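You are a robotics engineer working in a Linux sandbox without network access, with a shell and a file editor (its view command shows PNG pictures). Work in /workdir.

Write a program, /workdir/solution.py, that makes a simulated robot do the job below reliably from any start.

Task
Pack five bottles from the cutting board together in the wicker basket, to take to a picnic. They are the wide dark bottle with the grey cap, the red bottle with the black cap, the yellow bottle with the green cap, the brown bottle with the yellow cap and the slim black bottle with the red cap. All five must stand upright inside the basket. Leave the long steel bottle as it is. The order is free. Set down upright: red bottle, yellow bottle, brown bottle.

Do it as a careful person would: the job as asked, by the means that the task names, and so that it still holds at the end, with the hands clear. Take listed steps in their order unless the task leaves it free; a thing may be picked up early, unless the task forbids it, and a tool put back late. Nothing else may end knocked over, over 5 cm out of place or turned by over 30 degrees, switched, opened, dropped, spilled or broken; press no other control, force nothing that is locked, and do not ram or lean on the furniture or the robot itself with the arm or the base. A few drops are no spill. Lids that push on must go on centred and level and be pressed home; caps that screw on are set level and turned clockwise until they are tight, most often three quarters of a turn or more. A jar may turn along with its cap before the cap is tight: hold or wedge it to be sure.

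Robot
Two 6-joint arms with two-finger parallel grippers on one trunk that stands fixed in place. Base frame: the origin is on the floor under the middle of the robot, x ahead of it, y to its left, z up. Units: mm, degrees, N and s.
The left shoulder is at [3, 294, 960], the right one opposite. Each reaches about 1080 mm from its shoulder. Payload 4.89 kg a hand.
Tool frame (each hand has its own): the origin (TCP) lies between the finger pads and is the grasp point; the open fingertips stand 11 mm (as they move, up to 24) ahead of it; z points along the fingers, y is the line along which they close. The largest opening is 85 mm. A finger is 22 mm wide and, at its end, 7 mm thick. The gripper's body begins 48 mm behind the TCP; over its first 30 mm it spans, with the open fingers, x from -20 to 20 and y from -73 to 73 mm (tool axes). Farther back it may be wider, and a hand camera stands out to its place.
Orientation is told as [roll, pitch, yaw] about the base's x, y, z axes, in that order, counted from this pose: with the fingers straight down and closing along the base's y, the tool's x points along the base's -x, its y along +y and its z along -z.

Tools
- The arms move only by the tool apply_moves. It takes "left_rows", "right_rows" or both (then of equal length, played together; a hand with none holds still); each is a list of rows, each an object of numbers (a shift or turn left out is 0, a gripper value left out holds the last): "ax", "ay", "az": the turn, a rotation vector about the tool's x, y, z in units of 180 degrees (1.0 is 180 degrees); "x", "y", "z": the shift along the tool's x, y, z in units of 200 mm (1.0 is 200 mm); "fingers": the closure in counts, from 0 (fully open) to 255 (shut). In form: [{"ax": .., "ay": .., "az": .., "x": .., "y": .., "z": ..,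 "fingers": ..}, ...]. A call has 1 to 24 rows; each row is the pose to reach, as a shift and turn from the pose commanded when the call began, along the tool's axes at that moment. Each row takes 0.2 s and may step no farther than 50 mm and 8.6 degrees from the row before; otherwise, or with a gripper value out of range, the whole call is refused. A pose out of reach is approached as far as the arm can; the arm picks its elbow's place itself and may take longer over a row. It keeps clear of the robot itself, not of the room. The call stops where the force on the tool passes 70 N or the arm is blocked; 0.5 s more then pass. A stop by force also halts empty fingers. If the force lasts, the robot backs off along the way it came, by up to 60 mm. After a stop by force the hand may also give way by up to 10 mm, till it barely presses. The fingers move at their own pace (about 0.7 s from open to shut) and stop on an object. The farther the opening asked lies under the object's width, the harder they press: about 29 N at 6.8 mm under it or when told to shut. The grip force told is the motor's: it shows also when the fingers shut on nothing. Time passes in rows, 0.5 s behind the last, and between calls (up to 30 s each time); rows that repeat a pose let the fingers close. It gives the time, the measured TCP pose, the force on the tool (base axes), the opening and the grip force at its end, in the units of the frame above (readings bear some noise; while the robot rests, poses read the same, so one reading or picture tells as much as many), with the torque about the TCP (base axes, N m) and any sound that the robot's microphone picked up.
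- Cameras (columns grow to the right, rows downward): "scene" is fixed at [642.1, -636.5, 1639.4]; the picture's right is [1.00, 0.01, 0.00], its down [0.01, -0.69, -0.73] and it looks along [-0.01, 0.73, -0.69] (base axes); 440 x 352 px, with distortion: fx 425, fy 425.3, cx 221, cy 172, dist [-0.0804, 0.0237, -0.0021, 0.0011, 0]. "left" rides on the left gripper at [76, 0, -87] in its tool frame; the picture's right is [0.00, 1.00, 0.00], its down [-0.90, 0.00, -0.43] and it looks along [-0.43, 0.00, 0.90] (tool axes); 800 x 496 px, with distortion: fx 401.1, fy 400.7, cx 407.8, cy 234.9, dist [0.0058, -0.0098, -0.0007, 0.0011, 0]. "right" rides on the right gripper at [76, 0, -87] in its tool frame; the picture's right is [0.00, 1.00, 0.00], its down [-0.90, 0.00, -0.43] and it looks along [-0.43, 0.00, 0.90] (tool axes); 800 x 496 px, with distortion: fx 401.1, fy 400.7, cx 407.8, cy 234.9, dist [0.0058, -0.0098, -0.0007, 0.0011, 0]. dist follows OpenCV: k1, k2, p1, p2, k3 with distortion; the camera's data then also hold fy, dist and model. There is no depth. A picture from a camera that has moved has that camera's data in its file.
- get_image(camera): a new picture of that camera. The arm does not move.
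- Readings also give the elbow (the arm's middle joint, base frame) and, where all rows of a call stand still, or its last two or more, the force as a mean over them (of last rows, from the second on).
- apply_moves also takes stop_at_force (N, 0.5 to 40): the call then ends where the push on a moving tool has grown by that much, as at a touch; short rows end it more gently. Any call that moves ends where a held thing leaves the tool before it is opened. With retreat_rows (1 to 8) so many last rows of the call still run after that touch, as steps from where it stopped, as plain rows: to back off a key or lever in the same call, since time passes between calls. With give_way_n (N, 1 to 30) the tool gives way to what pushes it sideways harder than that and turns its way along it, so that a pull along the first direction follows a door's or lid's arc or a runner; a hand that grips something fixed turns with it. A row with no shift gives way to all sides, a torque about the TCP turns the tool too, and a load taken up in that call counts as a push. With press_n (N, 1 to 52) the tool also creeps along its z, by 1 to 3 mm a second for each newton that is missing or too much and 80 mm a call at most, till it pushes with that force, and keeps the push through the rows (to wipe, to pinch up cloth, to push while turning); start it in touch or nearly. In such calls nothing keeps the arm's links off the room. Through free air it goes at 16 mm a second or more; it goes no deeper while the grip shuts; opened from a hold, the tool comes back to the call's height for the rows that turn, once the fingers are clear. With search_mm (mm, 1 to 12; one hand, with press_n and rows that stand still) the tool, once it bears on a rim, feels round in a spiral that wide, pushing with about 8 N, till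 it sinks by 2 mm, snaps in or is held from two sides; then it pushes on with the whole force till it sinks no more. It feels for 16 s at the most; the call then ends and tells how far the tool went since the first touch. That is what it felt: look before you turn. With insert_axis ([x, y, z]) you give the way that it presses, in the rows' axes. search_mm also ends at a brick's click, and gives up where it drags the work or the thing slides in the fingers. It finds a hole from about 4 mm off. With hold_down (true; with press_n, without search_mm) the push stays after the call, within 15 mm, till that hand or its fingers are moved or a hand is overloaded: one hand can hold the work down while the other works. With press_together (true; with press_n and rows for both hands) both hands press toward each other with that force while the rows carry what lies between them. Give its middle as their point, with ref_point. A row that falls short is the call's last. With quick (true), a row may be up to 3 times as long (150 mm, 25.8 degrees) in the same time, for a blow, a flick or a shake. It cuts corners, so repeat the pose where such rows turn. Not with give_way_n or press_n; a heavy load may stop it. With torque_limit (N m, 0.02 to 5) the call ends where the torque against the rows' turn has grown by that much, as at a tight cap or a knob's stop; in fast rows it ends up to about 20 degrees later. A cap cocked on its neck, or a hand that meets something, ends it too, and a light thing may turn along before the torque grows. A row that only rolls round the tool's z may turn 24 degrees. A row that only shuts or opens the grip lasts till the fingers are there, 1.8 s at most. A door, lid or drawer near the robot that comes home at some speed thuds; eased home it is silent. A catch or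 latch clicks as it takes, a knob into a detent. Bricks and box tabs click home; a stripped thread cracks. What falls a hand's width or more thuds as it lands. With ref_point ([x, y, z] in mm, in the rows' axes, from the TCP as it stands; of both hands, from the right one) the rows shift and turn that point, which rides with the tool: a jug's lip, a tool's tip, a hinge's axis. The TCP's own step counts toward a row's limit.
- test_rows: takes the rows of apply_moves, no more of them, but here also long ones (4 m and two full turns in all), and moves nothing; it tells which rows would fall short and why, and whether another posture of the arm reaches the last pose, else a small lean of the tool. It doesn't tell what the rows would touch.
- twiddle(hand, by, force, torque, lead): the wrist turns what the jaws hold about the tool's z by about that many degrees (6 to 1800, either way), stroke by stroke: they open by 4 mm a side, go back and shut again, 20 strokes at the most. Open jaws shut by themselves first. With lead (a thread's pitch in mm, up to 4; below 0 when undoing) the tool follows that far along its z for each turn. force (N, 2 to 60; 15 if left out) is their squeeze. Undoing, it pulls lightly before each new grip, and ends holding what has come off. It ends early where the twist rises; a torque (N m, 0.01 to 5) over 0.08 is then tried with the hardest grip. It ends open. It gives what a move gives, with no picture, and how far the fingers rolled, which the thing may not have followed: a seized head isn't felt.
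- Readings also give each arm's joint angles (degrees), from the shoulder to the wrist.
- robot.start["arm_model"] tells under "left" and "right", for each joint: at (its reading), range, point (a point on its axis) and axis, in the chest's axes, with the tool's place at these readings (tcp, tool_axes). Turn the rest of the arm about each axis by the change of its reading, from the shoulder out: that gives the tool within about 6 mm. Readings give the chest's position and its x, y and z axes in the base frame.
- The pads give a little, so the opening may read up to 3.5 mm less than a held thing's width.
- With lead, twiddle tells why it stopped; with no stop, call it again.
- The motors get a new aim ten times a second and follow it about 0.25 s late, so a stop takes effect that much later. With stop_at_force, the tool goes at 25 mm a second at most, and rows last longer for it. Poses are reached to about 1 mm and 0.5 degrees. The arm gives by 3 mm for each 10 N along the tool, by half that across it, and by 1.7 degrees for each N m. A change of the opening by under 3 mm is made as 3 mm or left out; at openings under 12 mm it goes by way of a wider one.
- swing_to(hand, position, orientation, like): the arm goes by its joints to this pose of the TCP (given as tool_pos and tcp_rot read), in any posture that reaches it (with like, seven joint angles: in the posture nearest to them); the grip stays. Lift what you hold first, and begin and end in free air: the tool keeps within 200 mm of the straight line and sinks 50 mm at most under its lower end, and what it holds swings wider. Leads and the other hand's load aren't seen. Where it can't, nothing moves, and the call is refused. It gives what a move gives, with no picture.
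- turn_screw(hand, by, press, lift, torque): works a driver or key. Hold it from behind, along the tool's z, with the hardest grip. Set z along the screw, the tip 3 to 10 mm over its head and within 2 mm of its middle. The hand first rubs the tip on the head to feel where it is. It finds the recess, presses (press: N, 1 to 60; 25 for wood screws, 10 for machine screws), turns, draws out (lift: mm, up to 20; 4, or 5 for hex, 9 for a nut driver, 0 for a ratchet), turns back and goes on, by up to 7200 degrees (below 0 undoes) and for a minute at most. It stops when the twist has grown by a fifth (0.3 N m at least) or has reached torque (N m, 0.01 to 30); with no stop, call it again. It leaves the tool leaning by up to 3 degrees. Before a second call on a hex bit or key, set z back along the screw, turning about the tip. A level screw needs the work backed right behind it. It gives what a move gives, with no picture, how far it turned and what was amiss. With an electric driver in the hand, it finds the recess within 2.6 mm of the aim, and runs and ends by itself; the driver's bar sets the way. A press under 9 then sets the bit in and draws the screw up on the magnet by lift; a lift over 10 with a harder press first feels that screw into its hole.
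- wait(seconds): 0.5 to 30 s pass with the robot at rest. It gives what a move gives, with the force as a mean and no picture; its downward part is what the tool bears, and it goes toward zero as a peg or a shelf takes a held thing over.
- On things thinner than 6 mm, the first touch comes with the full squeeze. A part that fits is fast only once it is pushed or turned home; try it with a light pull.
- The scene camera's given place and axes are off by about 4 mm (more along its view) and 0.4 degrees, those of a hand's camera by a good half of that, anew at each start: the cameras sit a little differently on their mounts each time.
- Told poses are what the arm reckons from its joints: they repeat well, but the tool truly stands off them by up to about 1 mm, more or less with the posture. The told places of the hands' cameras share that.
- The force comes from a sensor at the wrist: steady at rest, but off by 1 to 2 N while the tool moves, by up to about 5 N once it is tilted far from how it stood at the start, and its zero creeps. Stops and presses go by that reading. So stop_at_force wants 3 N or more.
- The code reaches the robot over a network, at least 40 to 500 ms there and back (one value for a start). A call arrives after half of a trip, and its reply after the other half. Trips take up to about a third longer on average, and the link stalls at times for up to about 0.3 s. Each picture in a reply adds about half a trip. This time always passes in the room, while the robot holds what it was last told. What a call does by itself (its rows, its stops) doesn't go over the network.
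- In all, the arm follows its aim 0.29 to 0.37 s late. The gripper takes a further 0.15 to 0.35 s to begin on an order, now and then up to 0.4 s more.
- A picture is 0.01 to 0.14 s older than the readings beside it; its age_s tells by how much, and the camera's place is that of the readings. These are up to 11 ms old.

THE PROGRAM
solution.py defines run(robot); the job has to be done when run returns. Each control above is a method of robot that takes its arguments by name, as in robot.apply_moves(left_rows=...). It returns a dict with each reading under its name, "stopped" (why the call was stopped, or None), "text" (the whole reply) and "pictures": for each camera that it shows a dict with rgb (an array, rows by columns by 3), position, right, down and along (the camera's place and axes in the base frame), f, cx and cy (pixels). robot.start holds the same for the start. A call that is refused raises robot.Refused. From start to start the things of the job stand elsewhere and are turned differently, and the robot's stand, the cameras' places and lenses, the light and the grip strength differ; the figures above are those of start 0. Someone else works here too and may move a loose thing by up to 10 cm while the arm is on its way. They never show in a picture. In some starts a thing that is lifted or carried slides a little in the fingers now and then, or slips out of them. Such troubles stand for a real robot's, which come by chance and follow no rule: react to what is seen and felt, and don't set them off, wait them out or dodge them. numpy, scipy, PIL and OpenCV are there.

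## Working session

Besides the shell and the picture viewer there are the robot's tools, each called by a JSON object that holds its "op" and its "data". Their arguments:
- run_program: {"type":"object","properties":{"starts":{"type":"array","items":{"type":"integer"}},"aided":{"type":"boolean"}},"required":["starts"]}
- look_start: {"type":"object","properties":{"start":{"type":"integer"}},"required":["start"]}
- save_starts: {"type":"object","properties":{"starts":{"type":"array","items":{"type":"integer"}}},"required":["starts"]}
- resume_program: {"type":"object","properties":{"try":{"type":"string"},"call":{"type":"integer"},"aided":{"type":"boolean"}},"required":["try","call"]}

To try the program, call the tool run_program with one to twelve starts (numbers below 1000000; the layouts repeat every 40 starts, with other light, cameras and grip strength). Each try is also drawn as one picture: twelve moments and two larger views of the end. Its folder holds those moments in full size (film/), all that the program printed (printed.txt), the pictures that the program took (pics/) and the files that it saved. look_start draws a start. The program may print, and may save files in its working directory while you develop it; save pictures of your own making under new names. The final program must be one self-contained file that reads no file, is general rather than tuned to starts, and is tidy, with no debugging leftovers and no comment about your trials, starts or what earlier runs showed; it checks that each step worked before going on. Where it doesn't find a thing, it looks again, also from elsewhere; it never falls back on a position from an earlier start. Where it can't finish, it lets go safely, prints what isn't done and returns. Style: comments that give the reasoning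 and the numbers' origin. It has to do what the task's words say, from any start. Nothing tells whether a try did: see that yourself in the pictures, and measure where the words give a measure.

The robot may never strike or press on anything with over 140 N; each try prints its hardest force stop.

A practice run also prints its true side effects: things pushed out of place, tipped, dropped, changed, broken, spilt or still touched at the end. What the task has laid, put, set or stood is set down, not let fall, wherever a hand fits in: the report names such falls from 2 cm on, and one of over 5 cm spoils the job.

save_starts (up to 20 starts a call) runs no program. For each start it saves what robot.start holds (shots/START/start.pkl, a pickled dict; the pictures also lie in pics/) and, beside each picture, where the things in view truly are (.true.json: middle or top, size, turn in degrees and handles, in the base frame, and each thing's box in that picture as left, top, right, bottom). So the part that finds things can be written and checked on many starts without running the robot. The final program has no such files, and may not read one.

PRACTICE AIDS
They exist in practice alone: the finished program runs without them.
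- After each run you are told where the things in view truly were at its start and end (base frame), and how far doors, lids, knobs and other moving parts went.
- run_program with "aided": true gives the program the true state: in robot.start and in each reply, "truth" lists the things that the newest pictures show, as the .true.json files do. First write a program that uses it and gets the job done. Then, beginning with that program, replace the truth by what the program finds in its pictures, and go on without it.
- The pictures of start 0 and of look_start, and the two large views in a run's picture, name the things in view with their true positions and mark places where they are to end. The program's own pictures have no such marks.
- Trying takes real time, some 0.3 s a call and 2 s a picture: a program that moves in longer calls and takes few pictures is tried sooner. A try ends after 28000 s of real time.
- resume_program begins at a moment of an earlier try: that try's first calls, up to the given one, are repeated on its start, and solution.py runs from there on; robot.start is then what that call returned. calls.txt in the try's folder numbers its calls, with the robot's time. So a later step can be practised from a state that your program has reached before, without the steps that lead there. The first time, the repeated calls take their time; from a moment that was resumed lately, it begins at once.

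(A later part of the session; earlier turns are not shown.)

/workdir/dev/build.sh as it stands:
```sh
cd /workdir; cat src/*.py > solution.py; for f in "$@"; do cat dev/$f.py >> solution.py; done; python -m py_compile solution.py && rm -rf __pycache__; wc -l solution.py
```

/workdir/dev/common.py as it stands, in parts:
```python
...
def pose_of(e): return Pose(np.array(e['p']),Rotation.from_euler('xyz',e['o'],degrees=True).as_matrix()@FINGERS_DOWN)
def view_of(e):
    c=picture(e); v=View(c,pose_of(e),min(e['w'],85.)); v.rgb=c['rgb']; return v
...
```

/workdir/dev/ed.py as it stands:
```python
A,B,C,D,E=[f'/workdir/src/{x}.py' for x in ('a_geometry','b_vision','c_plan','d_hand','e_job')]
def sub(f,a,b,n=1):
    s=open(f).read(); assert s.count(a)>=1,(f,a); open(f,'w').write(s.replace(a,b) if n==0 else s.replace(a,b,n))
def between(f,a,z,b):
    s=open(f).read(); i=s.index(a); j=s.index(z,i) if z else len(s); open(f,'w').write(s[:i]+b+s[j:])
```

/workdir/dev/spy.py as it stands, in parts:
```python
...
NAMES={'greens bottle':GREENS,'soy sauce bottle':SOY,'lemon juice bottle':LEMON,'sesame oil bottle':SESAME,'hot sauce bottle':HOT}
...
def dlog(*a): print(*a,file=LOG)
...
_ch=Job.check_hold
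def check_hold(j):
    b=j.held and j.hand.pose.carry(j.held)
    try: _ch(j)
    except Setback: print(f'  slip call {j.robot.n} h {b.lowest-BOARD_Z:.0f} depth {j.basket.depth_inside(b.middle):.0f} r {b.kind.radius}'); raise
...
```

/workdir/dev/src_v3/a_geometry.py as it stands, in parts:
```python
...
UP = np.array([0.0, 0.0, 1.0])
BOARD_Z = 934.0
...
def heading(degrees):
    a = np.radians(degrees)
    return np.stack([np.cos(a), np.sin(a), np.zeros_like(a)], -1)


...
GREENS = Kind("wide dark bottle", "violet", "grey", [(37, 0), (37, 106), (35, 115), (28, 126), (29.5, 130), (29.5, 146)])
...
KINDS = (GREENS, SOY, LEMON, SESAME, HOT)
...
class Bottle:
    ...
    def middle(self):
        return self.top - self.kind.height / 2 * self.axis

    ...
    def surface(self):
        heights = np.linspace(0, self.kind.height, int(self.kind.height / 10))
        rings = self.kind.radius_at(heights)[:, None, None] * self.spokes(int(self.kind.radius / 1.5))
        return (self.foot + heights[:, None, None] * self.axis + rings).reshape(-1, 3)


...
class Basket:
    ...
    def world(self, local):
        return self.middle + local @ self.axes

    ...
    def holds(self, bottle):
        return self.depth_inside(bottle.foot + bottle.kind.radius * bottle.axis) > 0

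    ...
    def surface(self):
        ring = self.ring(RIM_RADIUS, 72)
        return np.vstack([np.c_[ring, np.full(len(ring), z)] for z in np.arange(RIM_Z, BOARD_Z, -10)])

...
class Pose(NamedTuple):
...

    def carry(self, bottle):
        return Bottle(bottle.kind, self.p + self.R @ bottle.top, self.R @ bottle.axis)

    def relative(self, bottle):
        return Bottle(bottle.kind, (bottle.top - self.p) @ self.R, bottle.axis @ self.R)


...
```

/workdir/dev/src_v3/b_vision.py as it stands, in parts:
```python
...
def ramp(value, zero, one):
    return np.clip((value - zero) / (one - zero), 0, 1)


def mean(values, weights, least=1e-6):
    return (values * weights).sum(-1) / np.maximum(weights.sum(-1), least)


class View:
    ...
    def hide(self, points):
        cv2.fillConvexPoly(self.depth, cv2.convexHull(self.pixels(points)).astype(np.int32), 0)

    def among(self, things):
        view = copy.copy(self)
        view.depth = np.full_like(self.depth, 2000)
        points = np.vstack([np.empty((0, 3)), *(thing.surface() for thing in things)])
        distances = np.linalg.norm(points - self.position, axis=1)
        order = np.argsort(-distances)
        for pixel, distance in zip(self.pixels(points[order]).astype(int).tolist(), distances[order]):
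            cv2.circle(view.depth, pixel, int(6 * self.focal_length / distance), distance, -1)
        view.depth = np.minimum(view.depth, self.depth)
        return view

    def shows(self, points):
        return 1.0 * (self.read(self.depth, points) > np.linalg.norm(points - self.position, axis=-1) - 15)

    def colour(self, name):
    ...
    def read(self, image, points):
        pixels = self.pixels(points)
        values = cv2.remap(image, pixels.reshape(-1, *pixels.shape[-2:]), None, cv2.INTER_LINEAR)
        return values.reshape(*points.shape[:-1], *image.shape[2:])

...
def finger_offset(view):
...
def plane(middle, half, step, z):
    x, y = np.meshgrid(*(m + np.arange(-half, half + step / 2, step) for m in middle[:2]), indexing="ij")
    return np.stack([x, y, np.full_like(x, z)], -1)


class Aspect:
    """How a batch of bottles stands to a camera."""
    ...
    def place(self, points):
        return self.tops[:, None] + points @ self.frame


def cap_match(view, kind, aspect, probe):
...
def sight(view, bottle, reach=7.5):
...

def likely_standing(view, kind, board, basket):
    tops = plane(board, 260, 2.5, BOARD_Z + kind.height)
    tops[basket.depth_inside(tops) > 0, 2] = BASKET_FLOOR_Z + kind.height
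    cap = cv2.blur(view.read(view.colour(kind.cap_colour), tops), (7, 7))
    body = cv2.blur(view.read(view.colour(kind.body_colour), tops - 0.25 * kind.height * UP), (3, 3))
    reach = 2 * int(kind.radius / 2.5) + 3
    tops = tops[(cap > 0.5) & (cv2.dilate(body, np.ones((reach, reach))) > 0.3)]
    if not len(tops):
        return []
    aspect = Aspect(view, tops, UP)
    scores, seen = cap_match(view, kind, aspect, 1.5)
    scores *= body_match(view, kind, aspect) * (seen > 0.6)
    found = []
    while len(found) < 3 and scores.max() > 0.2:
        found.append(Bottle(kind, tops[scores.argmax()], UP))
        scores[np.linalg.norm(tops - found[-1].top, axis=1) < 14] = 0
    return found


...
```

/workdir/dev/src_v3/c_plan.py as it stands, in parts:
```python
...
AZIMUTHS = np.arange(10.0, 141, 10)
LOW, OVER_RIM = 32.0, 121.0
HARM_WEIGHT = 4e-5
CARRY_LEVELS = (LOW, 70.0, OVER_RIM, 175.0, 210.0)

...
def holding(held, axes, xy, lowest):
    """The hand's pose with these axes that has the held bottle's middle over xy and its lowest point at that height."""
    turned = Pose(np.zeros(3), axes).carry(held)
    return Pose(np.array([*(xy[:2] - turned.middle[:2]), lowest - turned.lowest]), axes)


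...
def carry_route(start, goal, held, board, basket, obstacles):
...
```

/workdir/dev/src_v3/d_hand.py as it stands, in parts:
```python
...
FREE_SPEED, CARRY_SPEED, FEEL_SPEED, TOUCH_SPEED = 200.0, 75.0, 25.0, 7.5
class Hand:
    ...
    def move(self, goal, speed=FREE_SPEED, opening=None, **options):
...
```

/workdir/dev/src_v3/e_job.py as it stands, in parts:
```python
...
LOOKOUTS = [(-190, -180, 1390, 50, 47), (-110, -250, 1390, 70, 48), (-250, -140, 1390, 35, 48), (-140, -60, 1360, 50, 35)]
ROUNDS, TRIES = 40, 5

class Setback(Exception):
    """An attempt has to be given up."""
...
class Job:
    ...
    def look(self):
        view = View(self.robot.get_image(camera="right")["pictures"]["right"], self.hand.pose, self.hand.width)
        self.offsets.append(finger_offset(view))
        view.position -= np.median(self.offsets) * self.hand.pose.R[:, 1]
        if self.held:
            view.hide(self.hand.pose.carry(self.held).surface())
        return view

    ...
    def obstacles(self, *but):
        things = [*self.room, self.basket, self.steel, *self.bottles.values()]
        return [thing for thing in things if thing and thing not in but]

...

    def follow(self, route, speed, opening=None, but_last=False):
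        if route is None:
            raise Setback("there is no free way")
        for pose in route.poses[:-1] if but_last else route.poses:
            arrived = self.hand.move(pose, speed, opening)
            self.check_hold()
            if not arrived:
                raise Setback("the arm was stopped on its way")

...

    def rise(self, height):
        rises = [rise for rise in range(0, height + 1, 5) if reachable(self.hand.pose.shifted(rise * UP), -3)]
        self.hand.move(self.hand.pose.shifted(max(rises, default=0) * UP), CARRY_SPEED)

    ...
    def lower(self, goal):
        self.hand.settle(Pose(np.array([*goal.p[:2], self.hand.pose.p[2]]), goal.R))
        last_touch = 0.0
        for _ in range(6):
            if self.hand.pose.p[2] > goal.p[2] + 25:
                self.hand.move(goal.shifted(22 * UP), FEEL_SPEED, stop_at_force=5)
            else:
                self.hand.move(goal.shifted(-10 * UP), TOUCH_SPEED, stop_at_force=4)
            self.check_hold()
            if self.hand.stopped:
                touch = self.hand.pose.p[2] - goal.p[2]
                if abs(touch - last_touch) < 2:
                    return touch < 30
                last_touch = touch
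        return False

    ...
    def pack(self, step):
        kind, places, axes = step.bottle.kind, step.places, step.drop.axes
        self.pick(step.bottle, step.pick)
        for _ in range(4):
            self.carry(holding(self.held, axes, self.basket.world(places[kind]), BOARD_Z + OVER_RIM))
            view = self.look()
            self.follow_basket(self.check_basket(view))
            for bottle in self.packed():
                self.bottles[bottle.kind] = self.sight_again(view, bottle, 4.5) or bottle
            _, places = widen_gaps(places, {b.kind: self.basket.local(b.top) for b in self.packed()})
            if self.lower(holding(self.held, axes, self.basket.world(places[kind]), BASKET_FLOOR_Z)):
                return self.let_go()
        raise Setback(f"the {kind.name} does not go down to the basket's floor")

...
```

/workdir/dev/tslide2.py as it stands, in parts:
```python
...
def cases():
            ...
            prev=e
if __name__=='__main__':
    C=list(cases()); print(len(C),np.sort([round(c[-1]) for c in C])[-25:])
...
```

View /workdir/dev/o.png

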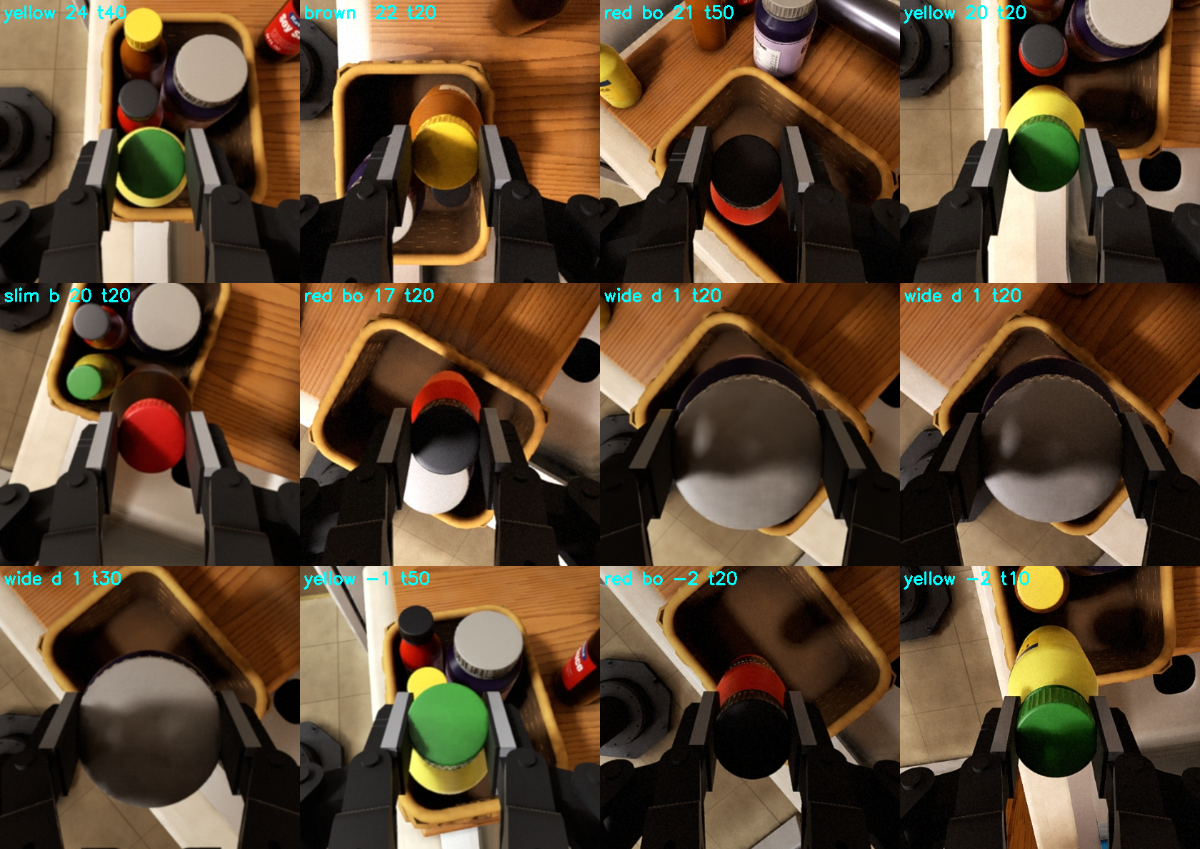

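```bash
cd /workdir; cat > dev/tslide3.py <<'E'
import sys,time,pickle,os,glob; sys.path.insert(0,'/workdir/dev')
from tslide2 import *
from multiprocessing import Pool
np.set_printoptions(precision=2,suppress=True,linewidth=200)
def est(view,bottle,probes):
    top=bottle.top
    for (half,step,drops,probe) in ((4,1.0,np.arange(-4,31,1.5),probes[0]),(1.0,0.25,np.arange(-3,3.1,0.5),probes[1])):
        tops=np.vstack([plane(top,half,step,top[2]-d).reshape(-1,3) for d in drops])
        scores,seen=cap_match(view,bottle.kind,Aspect(view,tops,bottle.axis),probe)
        i=np.argmax(scores*ramp(seen,0.2,0.5)); top=tops[i]
    return top,scores[i],seen[i]
def do(c):
    r,e,prev,k,b0,b,s=c; rng=np.random.default_rng(e['n'])
    v=view_of(e); v.position-=finger_offset(v)*v.pose.R[:,1]
    held=pose_of(prev).relative(b0); held.top[1]=0; held.top[0]+=rng.normal()*1.2
    g=Bottle(k,v.pose.carry(held).top,UP); g.top[2]=b.top[2]+s; out=[KINDS.index(k),s,e['o'][1]]
    for probes in ((1.0,0.5),(0.7,0.35)):
        t0=time.time(); top,sc,seen=est(v,g,probes); out+=[g.top[2]-top[2]-s,sc,seen]
    return out+[time.time()-t0]
if __name__=='__main__':
    with Pool(2) as p: R=np.array(p.map(do,list(cases())))
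    for i,k in enumerate(KINDS):
        A=R[R[:,0]==i]; print(k.name,len(A))
        for c in (3,6): print('   err',np.percentile(A[:,c],[0,10,50,90,100]),'score',np.percentile(A[:,c+1],[0,10,50]),'seen',A[:,c+2].min())
    print(R[R[:,1]>7]); print(R[abs(R[:,3])>3.5])
E
OMP_NUM_THREADS=1 python dev/tslide3.py
```

```text
multiprocessing.pool.RemoteTraceback: 
"""
Traceback (most recent call last):
  File "/workdir/dev/tslide3.py", line 16, in do
    g=Bottle(k,v.pose.carry(held).top,UP); g.top[2]=b.top[2]+s; out=[KINDS.index(k),s,e['o'][1]]
                                                                     ~~~~~~~~~~~^^^
ValueError: tuple.index(x): x not in tuple
"""

The above exception was the direct cause of the following exception:

Traceback (most recent call last):
  File "/workdir/dev/tslide3.py", line 21, in <module>
    with Pool(2) as p: R=np.array(p.map(do,list(cases())))
                                  ~~~~~^^^^^^^^^^^^^^^^^^
ValueError: tuple.index(x): x not in tuple
```

```bash
cd /workdir; sed -i 's/^def do(c):/C=list(cases())\ndef do(i):\n    c=C[i]/; s/p.map(do,list(cases()))/p.map(do,range(len(C)))/' dev/tslide3.py; OMP_NUM_THREADS=1 python dev/tslide3.py
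```

```text
wide dark bottle 32
   err [-6.4  -4.34  0.3   3.64  7.4 ] score [0.57 0.66 0.74] seen 0.4722222222222222
   err [-5.8  -3.39 -0.1   4.64  6.9 ] score [0.54 0.6  0.72] seen 0.4722222222222222
slim black bottle 32
   err [-7.9  -6.02 -0.75  2.25  3.3 ] score [0.72 0.74 0.77] seen 0.5
   err [-10.6   -5.28  -1.15   2.76   6.5 ] score [0.66 0.7  0.73] seen 0.5
yellow bottle 32
   err [-6.1  -4.39 -0.5   2.88  6.5 ] score [0.38 0.58 0.76] seen 0.5
   err [-18.1   -4.29   0.     3.85   7.  ] score [0.35 0.53 0.73] seen 0.5
brown bottle 31
   err [-7.  -4.9 -0.9  3.5  4.8] score [0.1  0.32 0.72] seen 0.5277777777777778
   err [-6.  -4.9 -0.9  2.9  3.7] score [0.1  0.3  0.66] seen 0.5
red bottle 32
   err [-3.7  -2.3   2.35  5.46  6.6 ] score [0.67 0.7  0.78] seen 0.5
   err [-3.2  -1.47  2.5   5.59  7.1 ] score [0.61 0.65 0.74] seen 0.5
[[  4.    17.1   19.8    0.4    0.67   0.75   0.4    0.61   0.75   0.02]
 [  3.    21.6   20.    -2.6    0.61   0.72  -3.1    0.58   0.72   0.02]
 [  2.     9.6   40.    -6.1    0.87   0.56  -6.1    0.85   0.56   0.02]
 [  4.    20.7   50.2    2.3    0.76   0.69   2.8    0.7    0.69   0.02]
 [  3.     8.2   49.9   -1.7    0.73   0.56  -1.7    0.69   0.56   0.02]
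 [  2.    20.2   20.1   -2.7    0.79   0.69  -2.7    0.75   0.69   0.02]
 [  2.    24.1   40.    -5.1    0.84   0.67 -18.1    0.85   0.58   0.02]
 [  1.    19.5   20.1    0.     0.79   0.75   0.5    0.75   0.75   0.02]]
[[  4.     2.7    0.2    3.8    0.82   0.67   4.3    0.78   0.67   0.03]
 [  1.     4.4   39.8   -4.4    0.79   0.53  -4.4    0.76   0.53   0.03]
 [  0.    -1.4   30.1    7.4    0.75   0.53   6.9    0.72   0.53   0.03]
 [  4.     2.9   20.     6.6    0.74   0.69   7.1    0.7    0.67   0.03]
 [  2.     3.     9.8    6.5    0.68   0.69   7.     0.65   0.69   0.02]
 [  1.     0.    40.    -7.     0.75   0.53   6.5    0.66   0.58   0.02]
 [  3.     0.7   50.2    4.8    0.77   0.67  -0.2    0.76   0.58   0.03]
 [  3.     0.1   19.9   -4.6    0.32   0.56   2.9    0.3    0.61   0.03]
 [  4.    -0.2   49.8    6.2    0.79   0.58   6.2    0.75   0.58   0.02]
 [  1.    -0.5   39.9   -5.     0.74   0.5   -3.     0.7    0.53   0.02]
 [  0.     0.1   29.9    4.9    0.78   0.5    4.9    0.75   0.5    0.03]
 [  4.    -0.2   19.7    6.2    0.7    0.64   6.2    0.65   0.64   0.02]
 [  2.     0.3   20.2    5.7    0.71   0.64   6.2    0.66   0.64   0.03]
 [  3.    -0.8   40.     4.3    0.8    0.58  -2.2    0.76   0.5    0.02]
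 [  3.     0.9   49.7   -4.9    0.79   0.56  -4.9    0.76   0.56   0.03]
 [  0.     0.3   19.9   -5.3    0.79   0.47  -5.8    0.76   0.47   0.03]
 [  2.    -0.2   29.9   -4.3    0.79   0.5   -3.3    0.76   0.53   0.03]
 [  1.     3.9   40.1   -7.9    0.76   0.53  -8.9    0.72   0.53   0.02]
 [  4.     1.4   30.3    4.1    0.83   0.56   4.1    0.79   0.56   0.02]
 [  0.     1.4   19.9   -6.4    0.74   0.47  -0.9    0.54   0.5    0.03]
 [  2.    -0.6   29.8   -4.4    0.8    0.5   -4.4    0.76   0.5    0.02]
 [  1.     0.3   39.9   -7.3    0.75   0.5   -7.3    0.7    0.53   0.02]
 [  0.     0.4   29.8   -4.4    0.73   0.5   -4.4    0.68   0.5    0.03]
 [  4.     2.6   -0.2    3.9    0.79   0.69   3.9    0.74   0.69   0.02]
 [  4.    -0.6   50.     5.1    0.75   0.58   5.6    0.71   0.58   0.03]
 [  1.    -1.2   39.7   -3.8    0.77   0.5   -4.8    0.73   0.53   0.03]
 [  1.    -0.4   30.2   -4.6    0.76   0.5   -4.1    0.74   0.5    0.03]
 [  0.    -0.7   60.     3.7    0.65   0.53   3.2    0.58   0.5    0.03]
 [  1.    -0.1   40.1   -4.4    0.76   0.53  -4.4    0.73   0.53   0.02]
 [  4.     0.2   30.    -3.7    0.84   0.53  -3.2    0.82   0.53   0.03]
 [  3.     0.4   20.1   -5.9    0.75   0.58  -5.9    0.7    0.58   0.03]
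 [  2.     2.3   30.2   -5.8    0.79   0.53  -4.8    0.76   0.53   0.02]
 [  2.     9.6   40.    -6.1    0.87   0.56  -6.1    0.85   0.56   0.02]
 [  4.     0.5   39.9    4.5    0.8    0.58   4.     0.77   0.58   0.02]
 [  0.    -0.4   10.1   -5.1    0.69   0.47  -5.1    0.65   0.47   0.03]
 [  1.    -0.2   39.8   -5.3    0.74   0.5   -5.3    0.7    0.5    0.02]
 [  0.     0.3   19.8   -3.8    0.78   0.47  -3.3    0.75   0.47   0.02]
 [  3.     4.5   40.1   -5.5    0.68   0.53  -5.     0.65   0.53   0.03]
 [  3.     5.5   19.7   -7.     0.34   0.56  -6.     0.3    0.61   0.03]
 [  1.    -0.4   40.    -6.1    0.74   0.5   -4.6    0.71   0.5    0.03]
 [  3.     0.2   10.1    4.8    0.37   0.67   0.8    0.36   0.61   0.02]
 [  1.    -0.4   40.    -3.6    0.76   0.5   -4.1    0.72   0.5    0.02]
 [  2.     0.9   19.9    5.6    0.74   0.64   5.1    0.7    0.64   0.02]
 [  4.     0.2   20.1    4.8    0.7    0.61   4.8    0.64   0.61   0.02]
 [  3.    -0.1    9.7   -3.9    0.72   0.56  -3.9    0.66   0.56   0.02]
 [  1.    -0.4   30.2   -5.1    0.84   0.53  -5.1    0.82   0.53   0.02]
 [  0.    -0.7   29.9    5.2    0.69   0.5    4.7    0.66   0.5    0.02]
 [  4.     4.     9.9    5.5    0.74   0.69   5.5    0.71   0.69   0.02]
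 [  2.    24.1   40.    -5.1    0.84   0.67 -18.1    0.85   0.58   0.02]]
```

```bash
cd /workdir; cat > dev/tslide3.py <<'E'
import sys,time,pickle,os,glob; sys.path.insert(0,'/workdir/dev')
from tslide2 import *
from multiprocessing import Pool
np.set_printoptions(precision=2,suppress=True,linewidth=200)
def est(view,bottle,hx,probe,pen):
    D,X,Y=[a.ravel() for a in np.meshgrid(np.arange(-3,31,0.5),np.arange(-hx,hx+.01,0.25),np.arange(-1,1.01,0.5))]
    side=view.pose.R[:,1]; tops=bottle.top-D[:,None]*UP+X[:,None]*np.cross(side,UP)+Y[:,None]*side
    scores,seen=cap_match(view,bottle.kind,Aspect(view,tops,bottle.axis),probe)
    i=np.argmax(scores-pen*abs(X)); return D[i],scores[i],X[i]
C=list(cases()); OPT=[(0,0.5,0),(0,0.3,0),(0.5,0.4,0.01),(1,0.4,0.02),(2,0.4,0.03)]
def do(i):
    r,e,prev,k,b0,b,s=C[i]
    v0=view_of(prev); v=view_of(e); off=(finger_offset(v0)+finger_offset(v))/2
    for u in (v,v0): u.position-=off*u.pose.R[:,1]
    b1=sight(v0,b0,6).bottle
    held=v0.pose.relative(b1); held.top[1]=0
    g=v.pose.carry(held); out=[KINDS.index(k),s,e['o'][1]]
    for o in OPT:
        d,sc,x=est(v,g,*o); out+=[d-s,sc,x]
    return out
if __name__=='__main__':
    with Pool(2) as p: R=np.array(p.map(do,range(len(C))))
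    for j,o in enumerate(OPT):
        c=3+3*j; print(o,'err',np.percentile(R[:,c],[0,3,10,50,90,97,100]),'score',np.percentile(R[:,c+1],[0,10,50]),'big',R[R[:,1]>7,c],'by kind',np.array([np.median(R[R[:,0]==i,c]) for i in range(5)]))
    print(R[abs(R[:,12])>4.5][:,[0,1,2,12,13,14]])
E
OMP_NUM_THREADS=1 python dev/tslide3.py
```

```text
(0, 0.5, 0) err [-9.6  -3.95 -3.04  0.1   3.3   7.   25.9 ] score [0.09 0.43 0.65] big [ 1.9 -3.6 -0.1 -2.7 -1.7 -1.2  2.4 -1.5] by kind [ 0.4  -2.15 -0.2   0.1   0.2 ]
(0, 0.3, 0) err [-9.6  -3.95 -3.2   0.1   3.7   7.   25.9 ] score [0.08 0.35 0.56] big [ 2.4 -3.1 -0.1 -2.7 -1.7 -1.2  2.4 -1.5] by kind [ 0.4  -2.15  0.2   0.1   0.2 ]
(0.5, 0.4, 0.01) err [-9.6  -3.95 -3.2  -0.1   2.8   4.98 25.9 ] score [0.09 0.43 0.67] big [ 0.9 -3.6 -3.6 -2.2 -1.2 -2.7  1.9  0. ] by kind [ 0.3  -2.55 -0.15 -0.2   0.85]
(1, 0.4, 0.02) err [-18.1   -4.93  -2.72  -0.1    3.12   5.76  19.4 ] score [0.09 0.47 0.7 ] big [  0.9  -3.6  -6.1  -2.2  -1.2  -2.7 -18.1   0. ] by kind [ 0.1  -1.55 -0.1   0.4   0.85]
(2, 0.4, 0.03) err [-18.1   -4.93  -2.82   0.1    3.3    5.28  10.9 ] score [0.09 0.52 0.71] big [  1.4  -3.6  -6.1  -2.7  -1.2  -2.2 -18.1   0. ] by kind [-0.1  -0.65 -0.55 -0.5   1.6 ]
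[[  1.     4.4   39.8   -4.9    0.65   1.  ]
 [  0.    -1.4   30.1   19.4    0.45   1.  ]
 [  4.     2.9   20.    -5.4    0.5    1.  ]
 [  1.     0.    40.     6.5    0.66  -0.25]
 [  0.     0.1   29.9    9.9    0.53   1.  ]
 [  4.    -0.2   19.7    5.2    0.67   1.  ]
 [  2.     9.6   40.    -6.1    0.84   1.  ]
 [  4.     0.5   39.9    5.     0.75   1.  ]
 [  0.     0.1   10.4    6.9    0.5    0.  ]
 [  1.     6.6   40.    -9.6    0.75   0.25]
 [  3.     4.5   40.1   -5.     0.66   0.75]
 [  3.    -0.1    9.7    9.1    0.5   -0.5 ]
 [  0.    -0.7   29.9    5.2    0.57   0.  ]
 [  4.     4.     9.9    5.5    0.73   1.  ]
 [  2.    24.1   40.   -18.1    0.85   1.  ]]
```

```bash
cd /workdir; cat > dev/tslide4.py <<'E'
import sys,time,pickle,os,glob; sys.path.insert(0,'/workdir/dev')
from tslide2 import *
from multiprocessing import Pool
np.set_printoptions(precision=2,suppress=True,linewidth=200)
def cm(view,kind,aspect,probe,inset,sat,toponly,hide):
    spokes = heading(np.arange(5.0, 360, 10))
    facing = (aspect.camera * spokes).sum(-1) > kind.cap_radius
    lower = facing*(not toponly)
    outline = kind.cap_radius * spokes - kind.cap_height * lower[..., None] * UP
    seen = view.shows(aspect.place(outline + 1.5 * spokes)) if hide else np.ones(lower.shape)
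    fill = view.read(view.colour(kind.cap_colour), aspect.place(outline - inset*spokes))
    p=aspect.place(outline); a=probe * spokes @ aspect.frame
    step=np.linalg.norm(view.read(view.tones, p + a) - view.read(view.tones, p - a), axis=-1)
    return mean(step/(step+sat) * (0.4 + 0.6 * fill), seen) * ramp(mean(fill, seen), 0, 0.7)
def est(view,bottle,o):
    D,X,Y=[a.ravel() for a in np.meshgrid(np.arange(-6,31,1.0),np.arange(-4,4.01,0.33),np.arange(-1,1.01,0.33))]
    side=view.pose.R[:,1]; tops=bottle.top-D[:,None]*UP+X[:,None]*np.cross(side,UP)+Y[:,None]*side
    scores=cm(view,bottle.kind,Aspect(view,tops,bottle.axis),*o)
    i=np.argmax(scores); return D[i],scores[i],X[i]
C=list(cases()); OPT=[(p,1.5,s,t,h) for p in (0.35,0.7) for s in (0.35,1.2) for t in (0,1) for h in (0,1)]
def do(i):
    r,e,prev,k,b0,b,s=C[i]
    v0=view_of(prev); v=view_of(e); off=(finger_offset(v0)+finger_offset(v))/2
    for u in (v,v0): u.position-=off*u.pose.R[:,1]
    b1=sight(v0,b0,6).bottle
    held=v0.pose.relative(b1); held.top[1]=0
    g=v.pose.carry(held); out=[KINDS.index(k),s,e['o'][1]]
    for o in OPT:
        d,sc,x=est(v,g,o); out+=[d-s,sc,x]
    return out
if __name__=='__main__':
    with Pool(2) as p: R=np.array(p.map(do,range(len(C))))
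    for j,o in enumerate(OPT):
        c=3+3*j; print(o,np.percentile(R[:,c],[0,3,10,50,90,97,100]).round(1),'sc',np.percentile(R[:,c+1],[0,10]),'big',R[R[:,1]>7,c].round(),'kind',np.array([np.median(R[R[:,0]==i,c]) for i in range(5)]).round())
E
OMP_NUM_THREADS=1 python dev/tslide4.py
```

```text
(0.35, 1.5, 0.35, 0, 0) [-6.4 -5.4 -3.3  1.1  5.6  8.9 31.4] sc [0.11 0.34] big [10. -3.  0. -1.  5. -2.  3.  2.] kind [0. 0. 2. 1. 2.]
(0.35, 1.5, 0.35, 0, 1) [-7.9 -5.6 -4.   0.4  4.8  7.3 18.4] sc [0.21 0.44] big [10. -4.  0.  2. -1. -2.  3. -0.] kind [-0. -1.  1. -0.  3.]
(0.35, 1.5, 0.35, 1, 0) [-7.5 -6.2 -3.8  0.6  6.4 23.8 31.4] sc [0.1  0.38] big [-0.  0.  0. -2.  3. -3.  3.  2.] kind [-0.  0.  2.  2.  1.]
(0.35, 1.5, 0.35, 1, 1) [-8.5 -6.3 -4.4  0.   4.3 22.2 30.8] sc [0.19 0.46] big [-0. -1.  0. -2.  1. -8.  3. -8.] kind [-0. -1.  0.  0.  2.]
(0.35, 1.5, 1.2, 0, 0) [-6.4 -5.4 -3.5  0.6  5.   8.5 31.4] sc [0.07 0.17] big [10. -3.  1. -1.  5. -2.  3.  0.] kind [-0. -0.  2.  1.  3.]
(0.35, 1.5, 1.2, 0, 1) [-23.1  -5.9  -4.    0.3   4.6   7.9  18.4] sc [0.13 0.26] big [-23.  -4.   1.   2.  -1.  -2.  -2.   0.] kind [ 0. -1.  0. -0.  3.]
(0.35, 1.5, 1.2, 1, 0) [-7.5 -6.2 -3.9  0.7  6.  18.6 31.4] sc [0.06 0.2 ] big [-0.  0.  1. -2.  2. -4.  3. -8.] kind [-0. -0.  1.  2.  2.]
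(0.35, 1.5, 1.2, 1, 1) [-11.6  -6.5  -4.5   0.2   6.3  19.8  30.4] sc [0.12 0.25] big [ -0. -12.   1.  -2.   1.  -8.  -2.  -8.] kind [ 0. -1. -0.  2.  2.]
(0.7, 1.5, 0.35, 0, 0) [-6.3 -5.4 -3.6  1.2  5.8 10.5 21.8] sc [0.12 0.42] big [10. -2.  0. -1.  9. -3.  4.  0.] kind [0. 0. 2. 2. 2.]
(0.7, 1.5, 0.35, 0, 1) [-7.9 -5.9 -4.4  0.3  5.1  6.9 18.4] sc [0.23 0.51] big [10. -3. -4.  2. -0. -3. -1. -2.] kind [ 0. -1. -0. -0.  3.]
(0.7, 1.5, 0.35, 1, 0) [-10.6  -6.4  -5.    0.4   8.   26.   30.8] sc [0.12 0.45] big [ -0. -11.   0.  -2.   2.  -7.   4.  -8.] kind [-0.  0.  2.  2.  1.]
(0.7, 1.5, 0.35, 1, 1) [-10.6  -7.4  -5.3  -0.4   4.8  22.   30.8] sc [0.21 0.55] big [ -0. -11.  -4.  -1.   2.  -9.  -1.  -8.] kind [-0. -2. -0. -1.  2.]
(0.7, 1.5, 1.2, 0, 0) [-7.9 -5.5 -3.9  0.9  5.1  8.9 28.4] sc [0.08 0.23] big [10. -3.  0.  0.  9. -3. -0.  0.] kind [ 0. -0.  2.  1.  2.]
(0.7, 1.5, 1.2, 0, 1) [-7.9 -5.9 -4.5  0.3  5.1  8.  18.4] sc [0.16 0.33] big [10. -3. -5.  2. -0. -3. -2.  0.] kind [ 0. -1. -0. -0.  2.]
(0.7, 1.5, 1.2, 1, 0) [-10.6  -6.4  -4.9   0.5   7.9  17.8  29.8] sc [0.08 0.27] big [ -0. -11.   0.  -2.   2.  -4.  -0.  -8.] kind [-0. -1.  1.  4.  1.]
(0.7, 1.5, 1.2, 1, 1) [-11.6  -7.5  -5.5  -0.5   5.4  23.1  30.8] sc [0.14 0.33] big [  1. -12.  -5.  -1.  -4. -10.  -2.  -8.] kind [-0. -2. -1. -1.  2.]
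```

```bash
cd /workdir; cat > dev/tslide5.py <<'E'
from tslide4 import *
import tslide4; tslide4.OPT[:]=[(0.7,1.5,0.35,0,1)]
if __name__=='__main__':
    with Pool(2) as p: R=np.array(p.map(do,range(len(C))))
    runs=np.array([c[0][-12:] for c in C])
    for r in list(dict.fromkeys(runs))[::2]: print(r,' '.join(f'{"GSLBR"[int(a[0])]}{a[2]:.0f}:{a[3]:+.0f}' for a in R[runs==r]))
E
cd dev; OMP_NUM_THREADS=1 python tslide5.py
```

```text
/009_start40 B30:-0 G20:+0 R0:+3 L30:+2 S40:-4
/009_start42 B50:+5 G20:-2 L10:+0 S30:-0 R20:+0
/009_start44 G30:-0 R20:+10 B20:-3 S40:-6 L60:+4
/009_start46 B50:-4 G20:-5 L30:-4 S40:-8 R20:+5
/009_start48 R30:-1 G20:-6 B10:-4 L30:-4 S40:-6
017_start121 R50:+6 G20:-1 L30:-0 S40:-4 B20:-0
/017_start91 G30:+2 B30:-4 L20:+7 S40:-5 R40:-2
/017_start93 R30:+1 G20:+0 B20:+1 L40:-4 S50:+4
/017_start95 B20:+0 G20:-2 R-0:+1 L50:+3 S30:-1
/017_start97 L60:+6 R40:+4 B30:+3 G30:+4 S50:+3
022_start160 B30:-2 G10:-2 L10:-2 S40:-2 R0:+1
022_start162 B40:-4 G20:-0 L30:+4 S30:-0 R20:+1
022_start164 G30:+0 R30:+2 B10:-6 S40:-5 L50:+6
022_start166 B40:+4 G20:+1 L20:+5 S40:-2 R20:+6
022_start168 R20:+3 G20:-1 B20:+2 L30:+0 S60:-1
022_start176 G30:+4 L10:+2 R10:+5 S30:+2 B30:+5
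```

```bash
cd /workdir; cat > /tmp/e.py <<'E'
exec(open('/workdir/dev/ed.py').read())
sub(C,'''LOW, OVER_RIM = 32.0, 121.0''','''MOST_SLIDE = 27.0
LOW, OVER_RIM = MOST_SLIDE + 5, MOST_SLIDE + 103''')
sub(C,'CARRY_LEVELS = (LOW, 70.0, OVER_RIM, 175.0, 210.0)','CARRY_LEVELS = (LOW, MOST_SLIDE + 55, OVER_RIM, MOST_SLIDE + 156, MOST_SLIDE + 186)')
sub(B,'''def likely_standing(''','''def slide_in_hand(view, bottle):
    top = bottle.top
    for half, step, drops, probe in ((4, 1.0, np.arange(-4, 31, 1.5), 1.0), (1, 0.25, np.arange(-3, 3.1, 0.5), 0.5)):
        tops = np.vstack([plane(top, half, step, top[2] - drop).reshape(-1, 3) for drop in drops])
        scores, seen = cap_match(view, bottle.kind, Aspect(view, tops, bottle.axis), probe)
        top = tops[np.argmax(scores * ramp(seen, 0.2, 0.5))]
    return bottle.top[2] - top[2]


def likely_standing(''')
sub(E,'''        if self.held:
            view.hide(self.hand.pose.carry(self.held).surface())
        return view''','''        return view''')
between(E,'    def follow(self','    def check_hold','''    def follow(self, route, speed, opening=None, but_last=False, after_each=lambda: None):
        if route is None:
            raise Setback("there is no free way")
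        for pose in route.poses[:-1] if but_last else route.poses:
            arrived = self.hand.move(pose, speed, opening)
            self.check_hold()
            if not arrived:
                raise Setback("the arm was stopped on its way")
            after_each()

    def check_slide(self):
        bottle = self.hand.pose.carry(self.held)
        why = f"the {bottle.kind.name} has slid to the fingertips"
        if why not in self.setbacks and not self.basket.holds(bottle) and slide_in_hand(self.look(), bottle) > MOST_SLIDE / 2:
            raise Setback(why)

''')
between(E,'    def carry(self','    def rise','''    def carry(self, goal, **options):
        route = carry_route(self.hand.pose, goal, self.held, self.board, self.basket, self.obstacles())
        self.follow(route, CARRY_SPEED, **options)

''')
sub(E,'''            self.carry(holding(self.held, axes, self.basket.world(places[kind]), BOARD_Z + OVER_RIM))
            view = self.look()
''','''            self.carry(holding(self.held, axes, self.basket.world(places[kind]), BOARD_Z + OVER_RIM), after_each=self.check_slide)
            view = self.look()
            view.hide(self.hand.pose.carry(self.held).surface())
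''')
sub(E,'return touch < 30','return touch < MOST_SLIDE + 5')
sub(E,'ROUNDS, TRIES = 40, 5','ROUNDS, TRIES = 50, 7')
open('/workdir/dev/spy.py','a').write('''_sl=slide_in_hand
def slide_in_hand(v,b):
    r=_sl(v,b); t=JOB[0].robot.T.get([n for n in NAMES if NAMES[n] is b.kind][0])
    if t: dlog(f"      slide {b.kind.name} est {r:.1f} true {b.middle[2]-t['centre'][2]-2*(b.kind is GREENS):.1f} h {b.lowest-BOARD_Z:.0f}")
    return r
JOB=[]
_in=Job.__init__
def __init__(j,r): _in(j,r); JOB.append(j)
Job.__init__=__init__
''')
E
python /tmp/e.py; sh dev/build.sh spy; sed -n 72,75p runs/022_start163/calls.txt
```

```text
1515 solution.py
72 198.3 s apply_moves
73 200.0 s apply_moves
74 202.4 s apply_moves
75 206.1 s apply_moves
```

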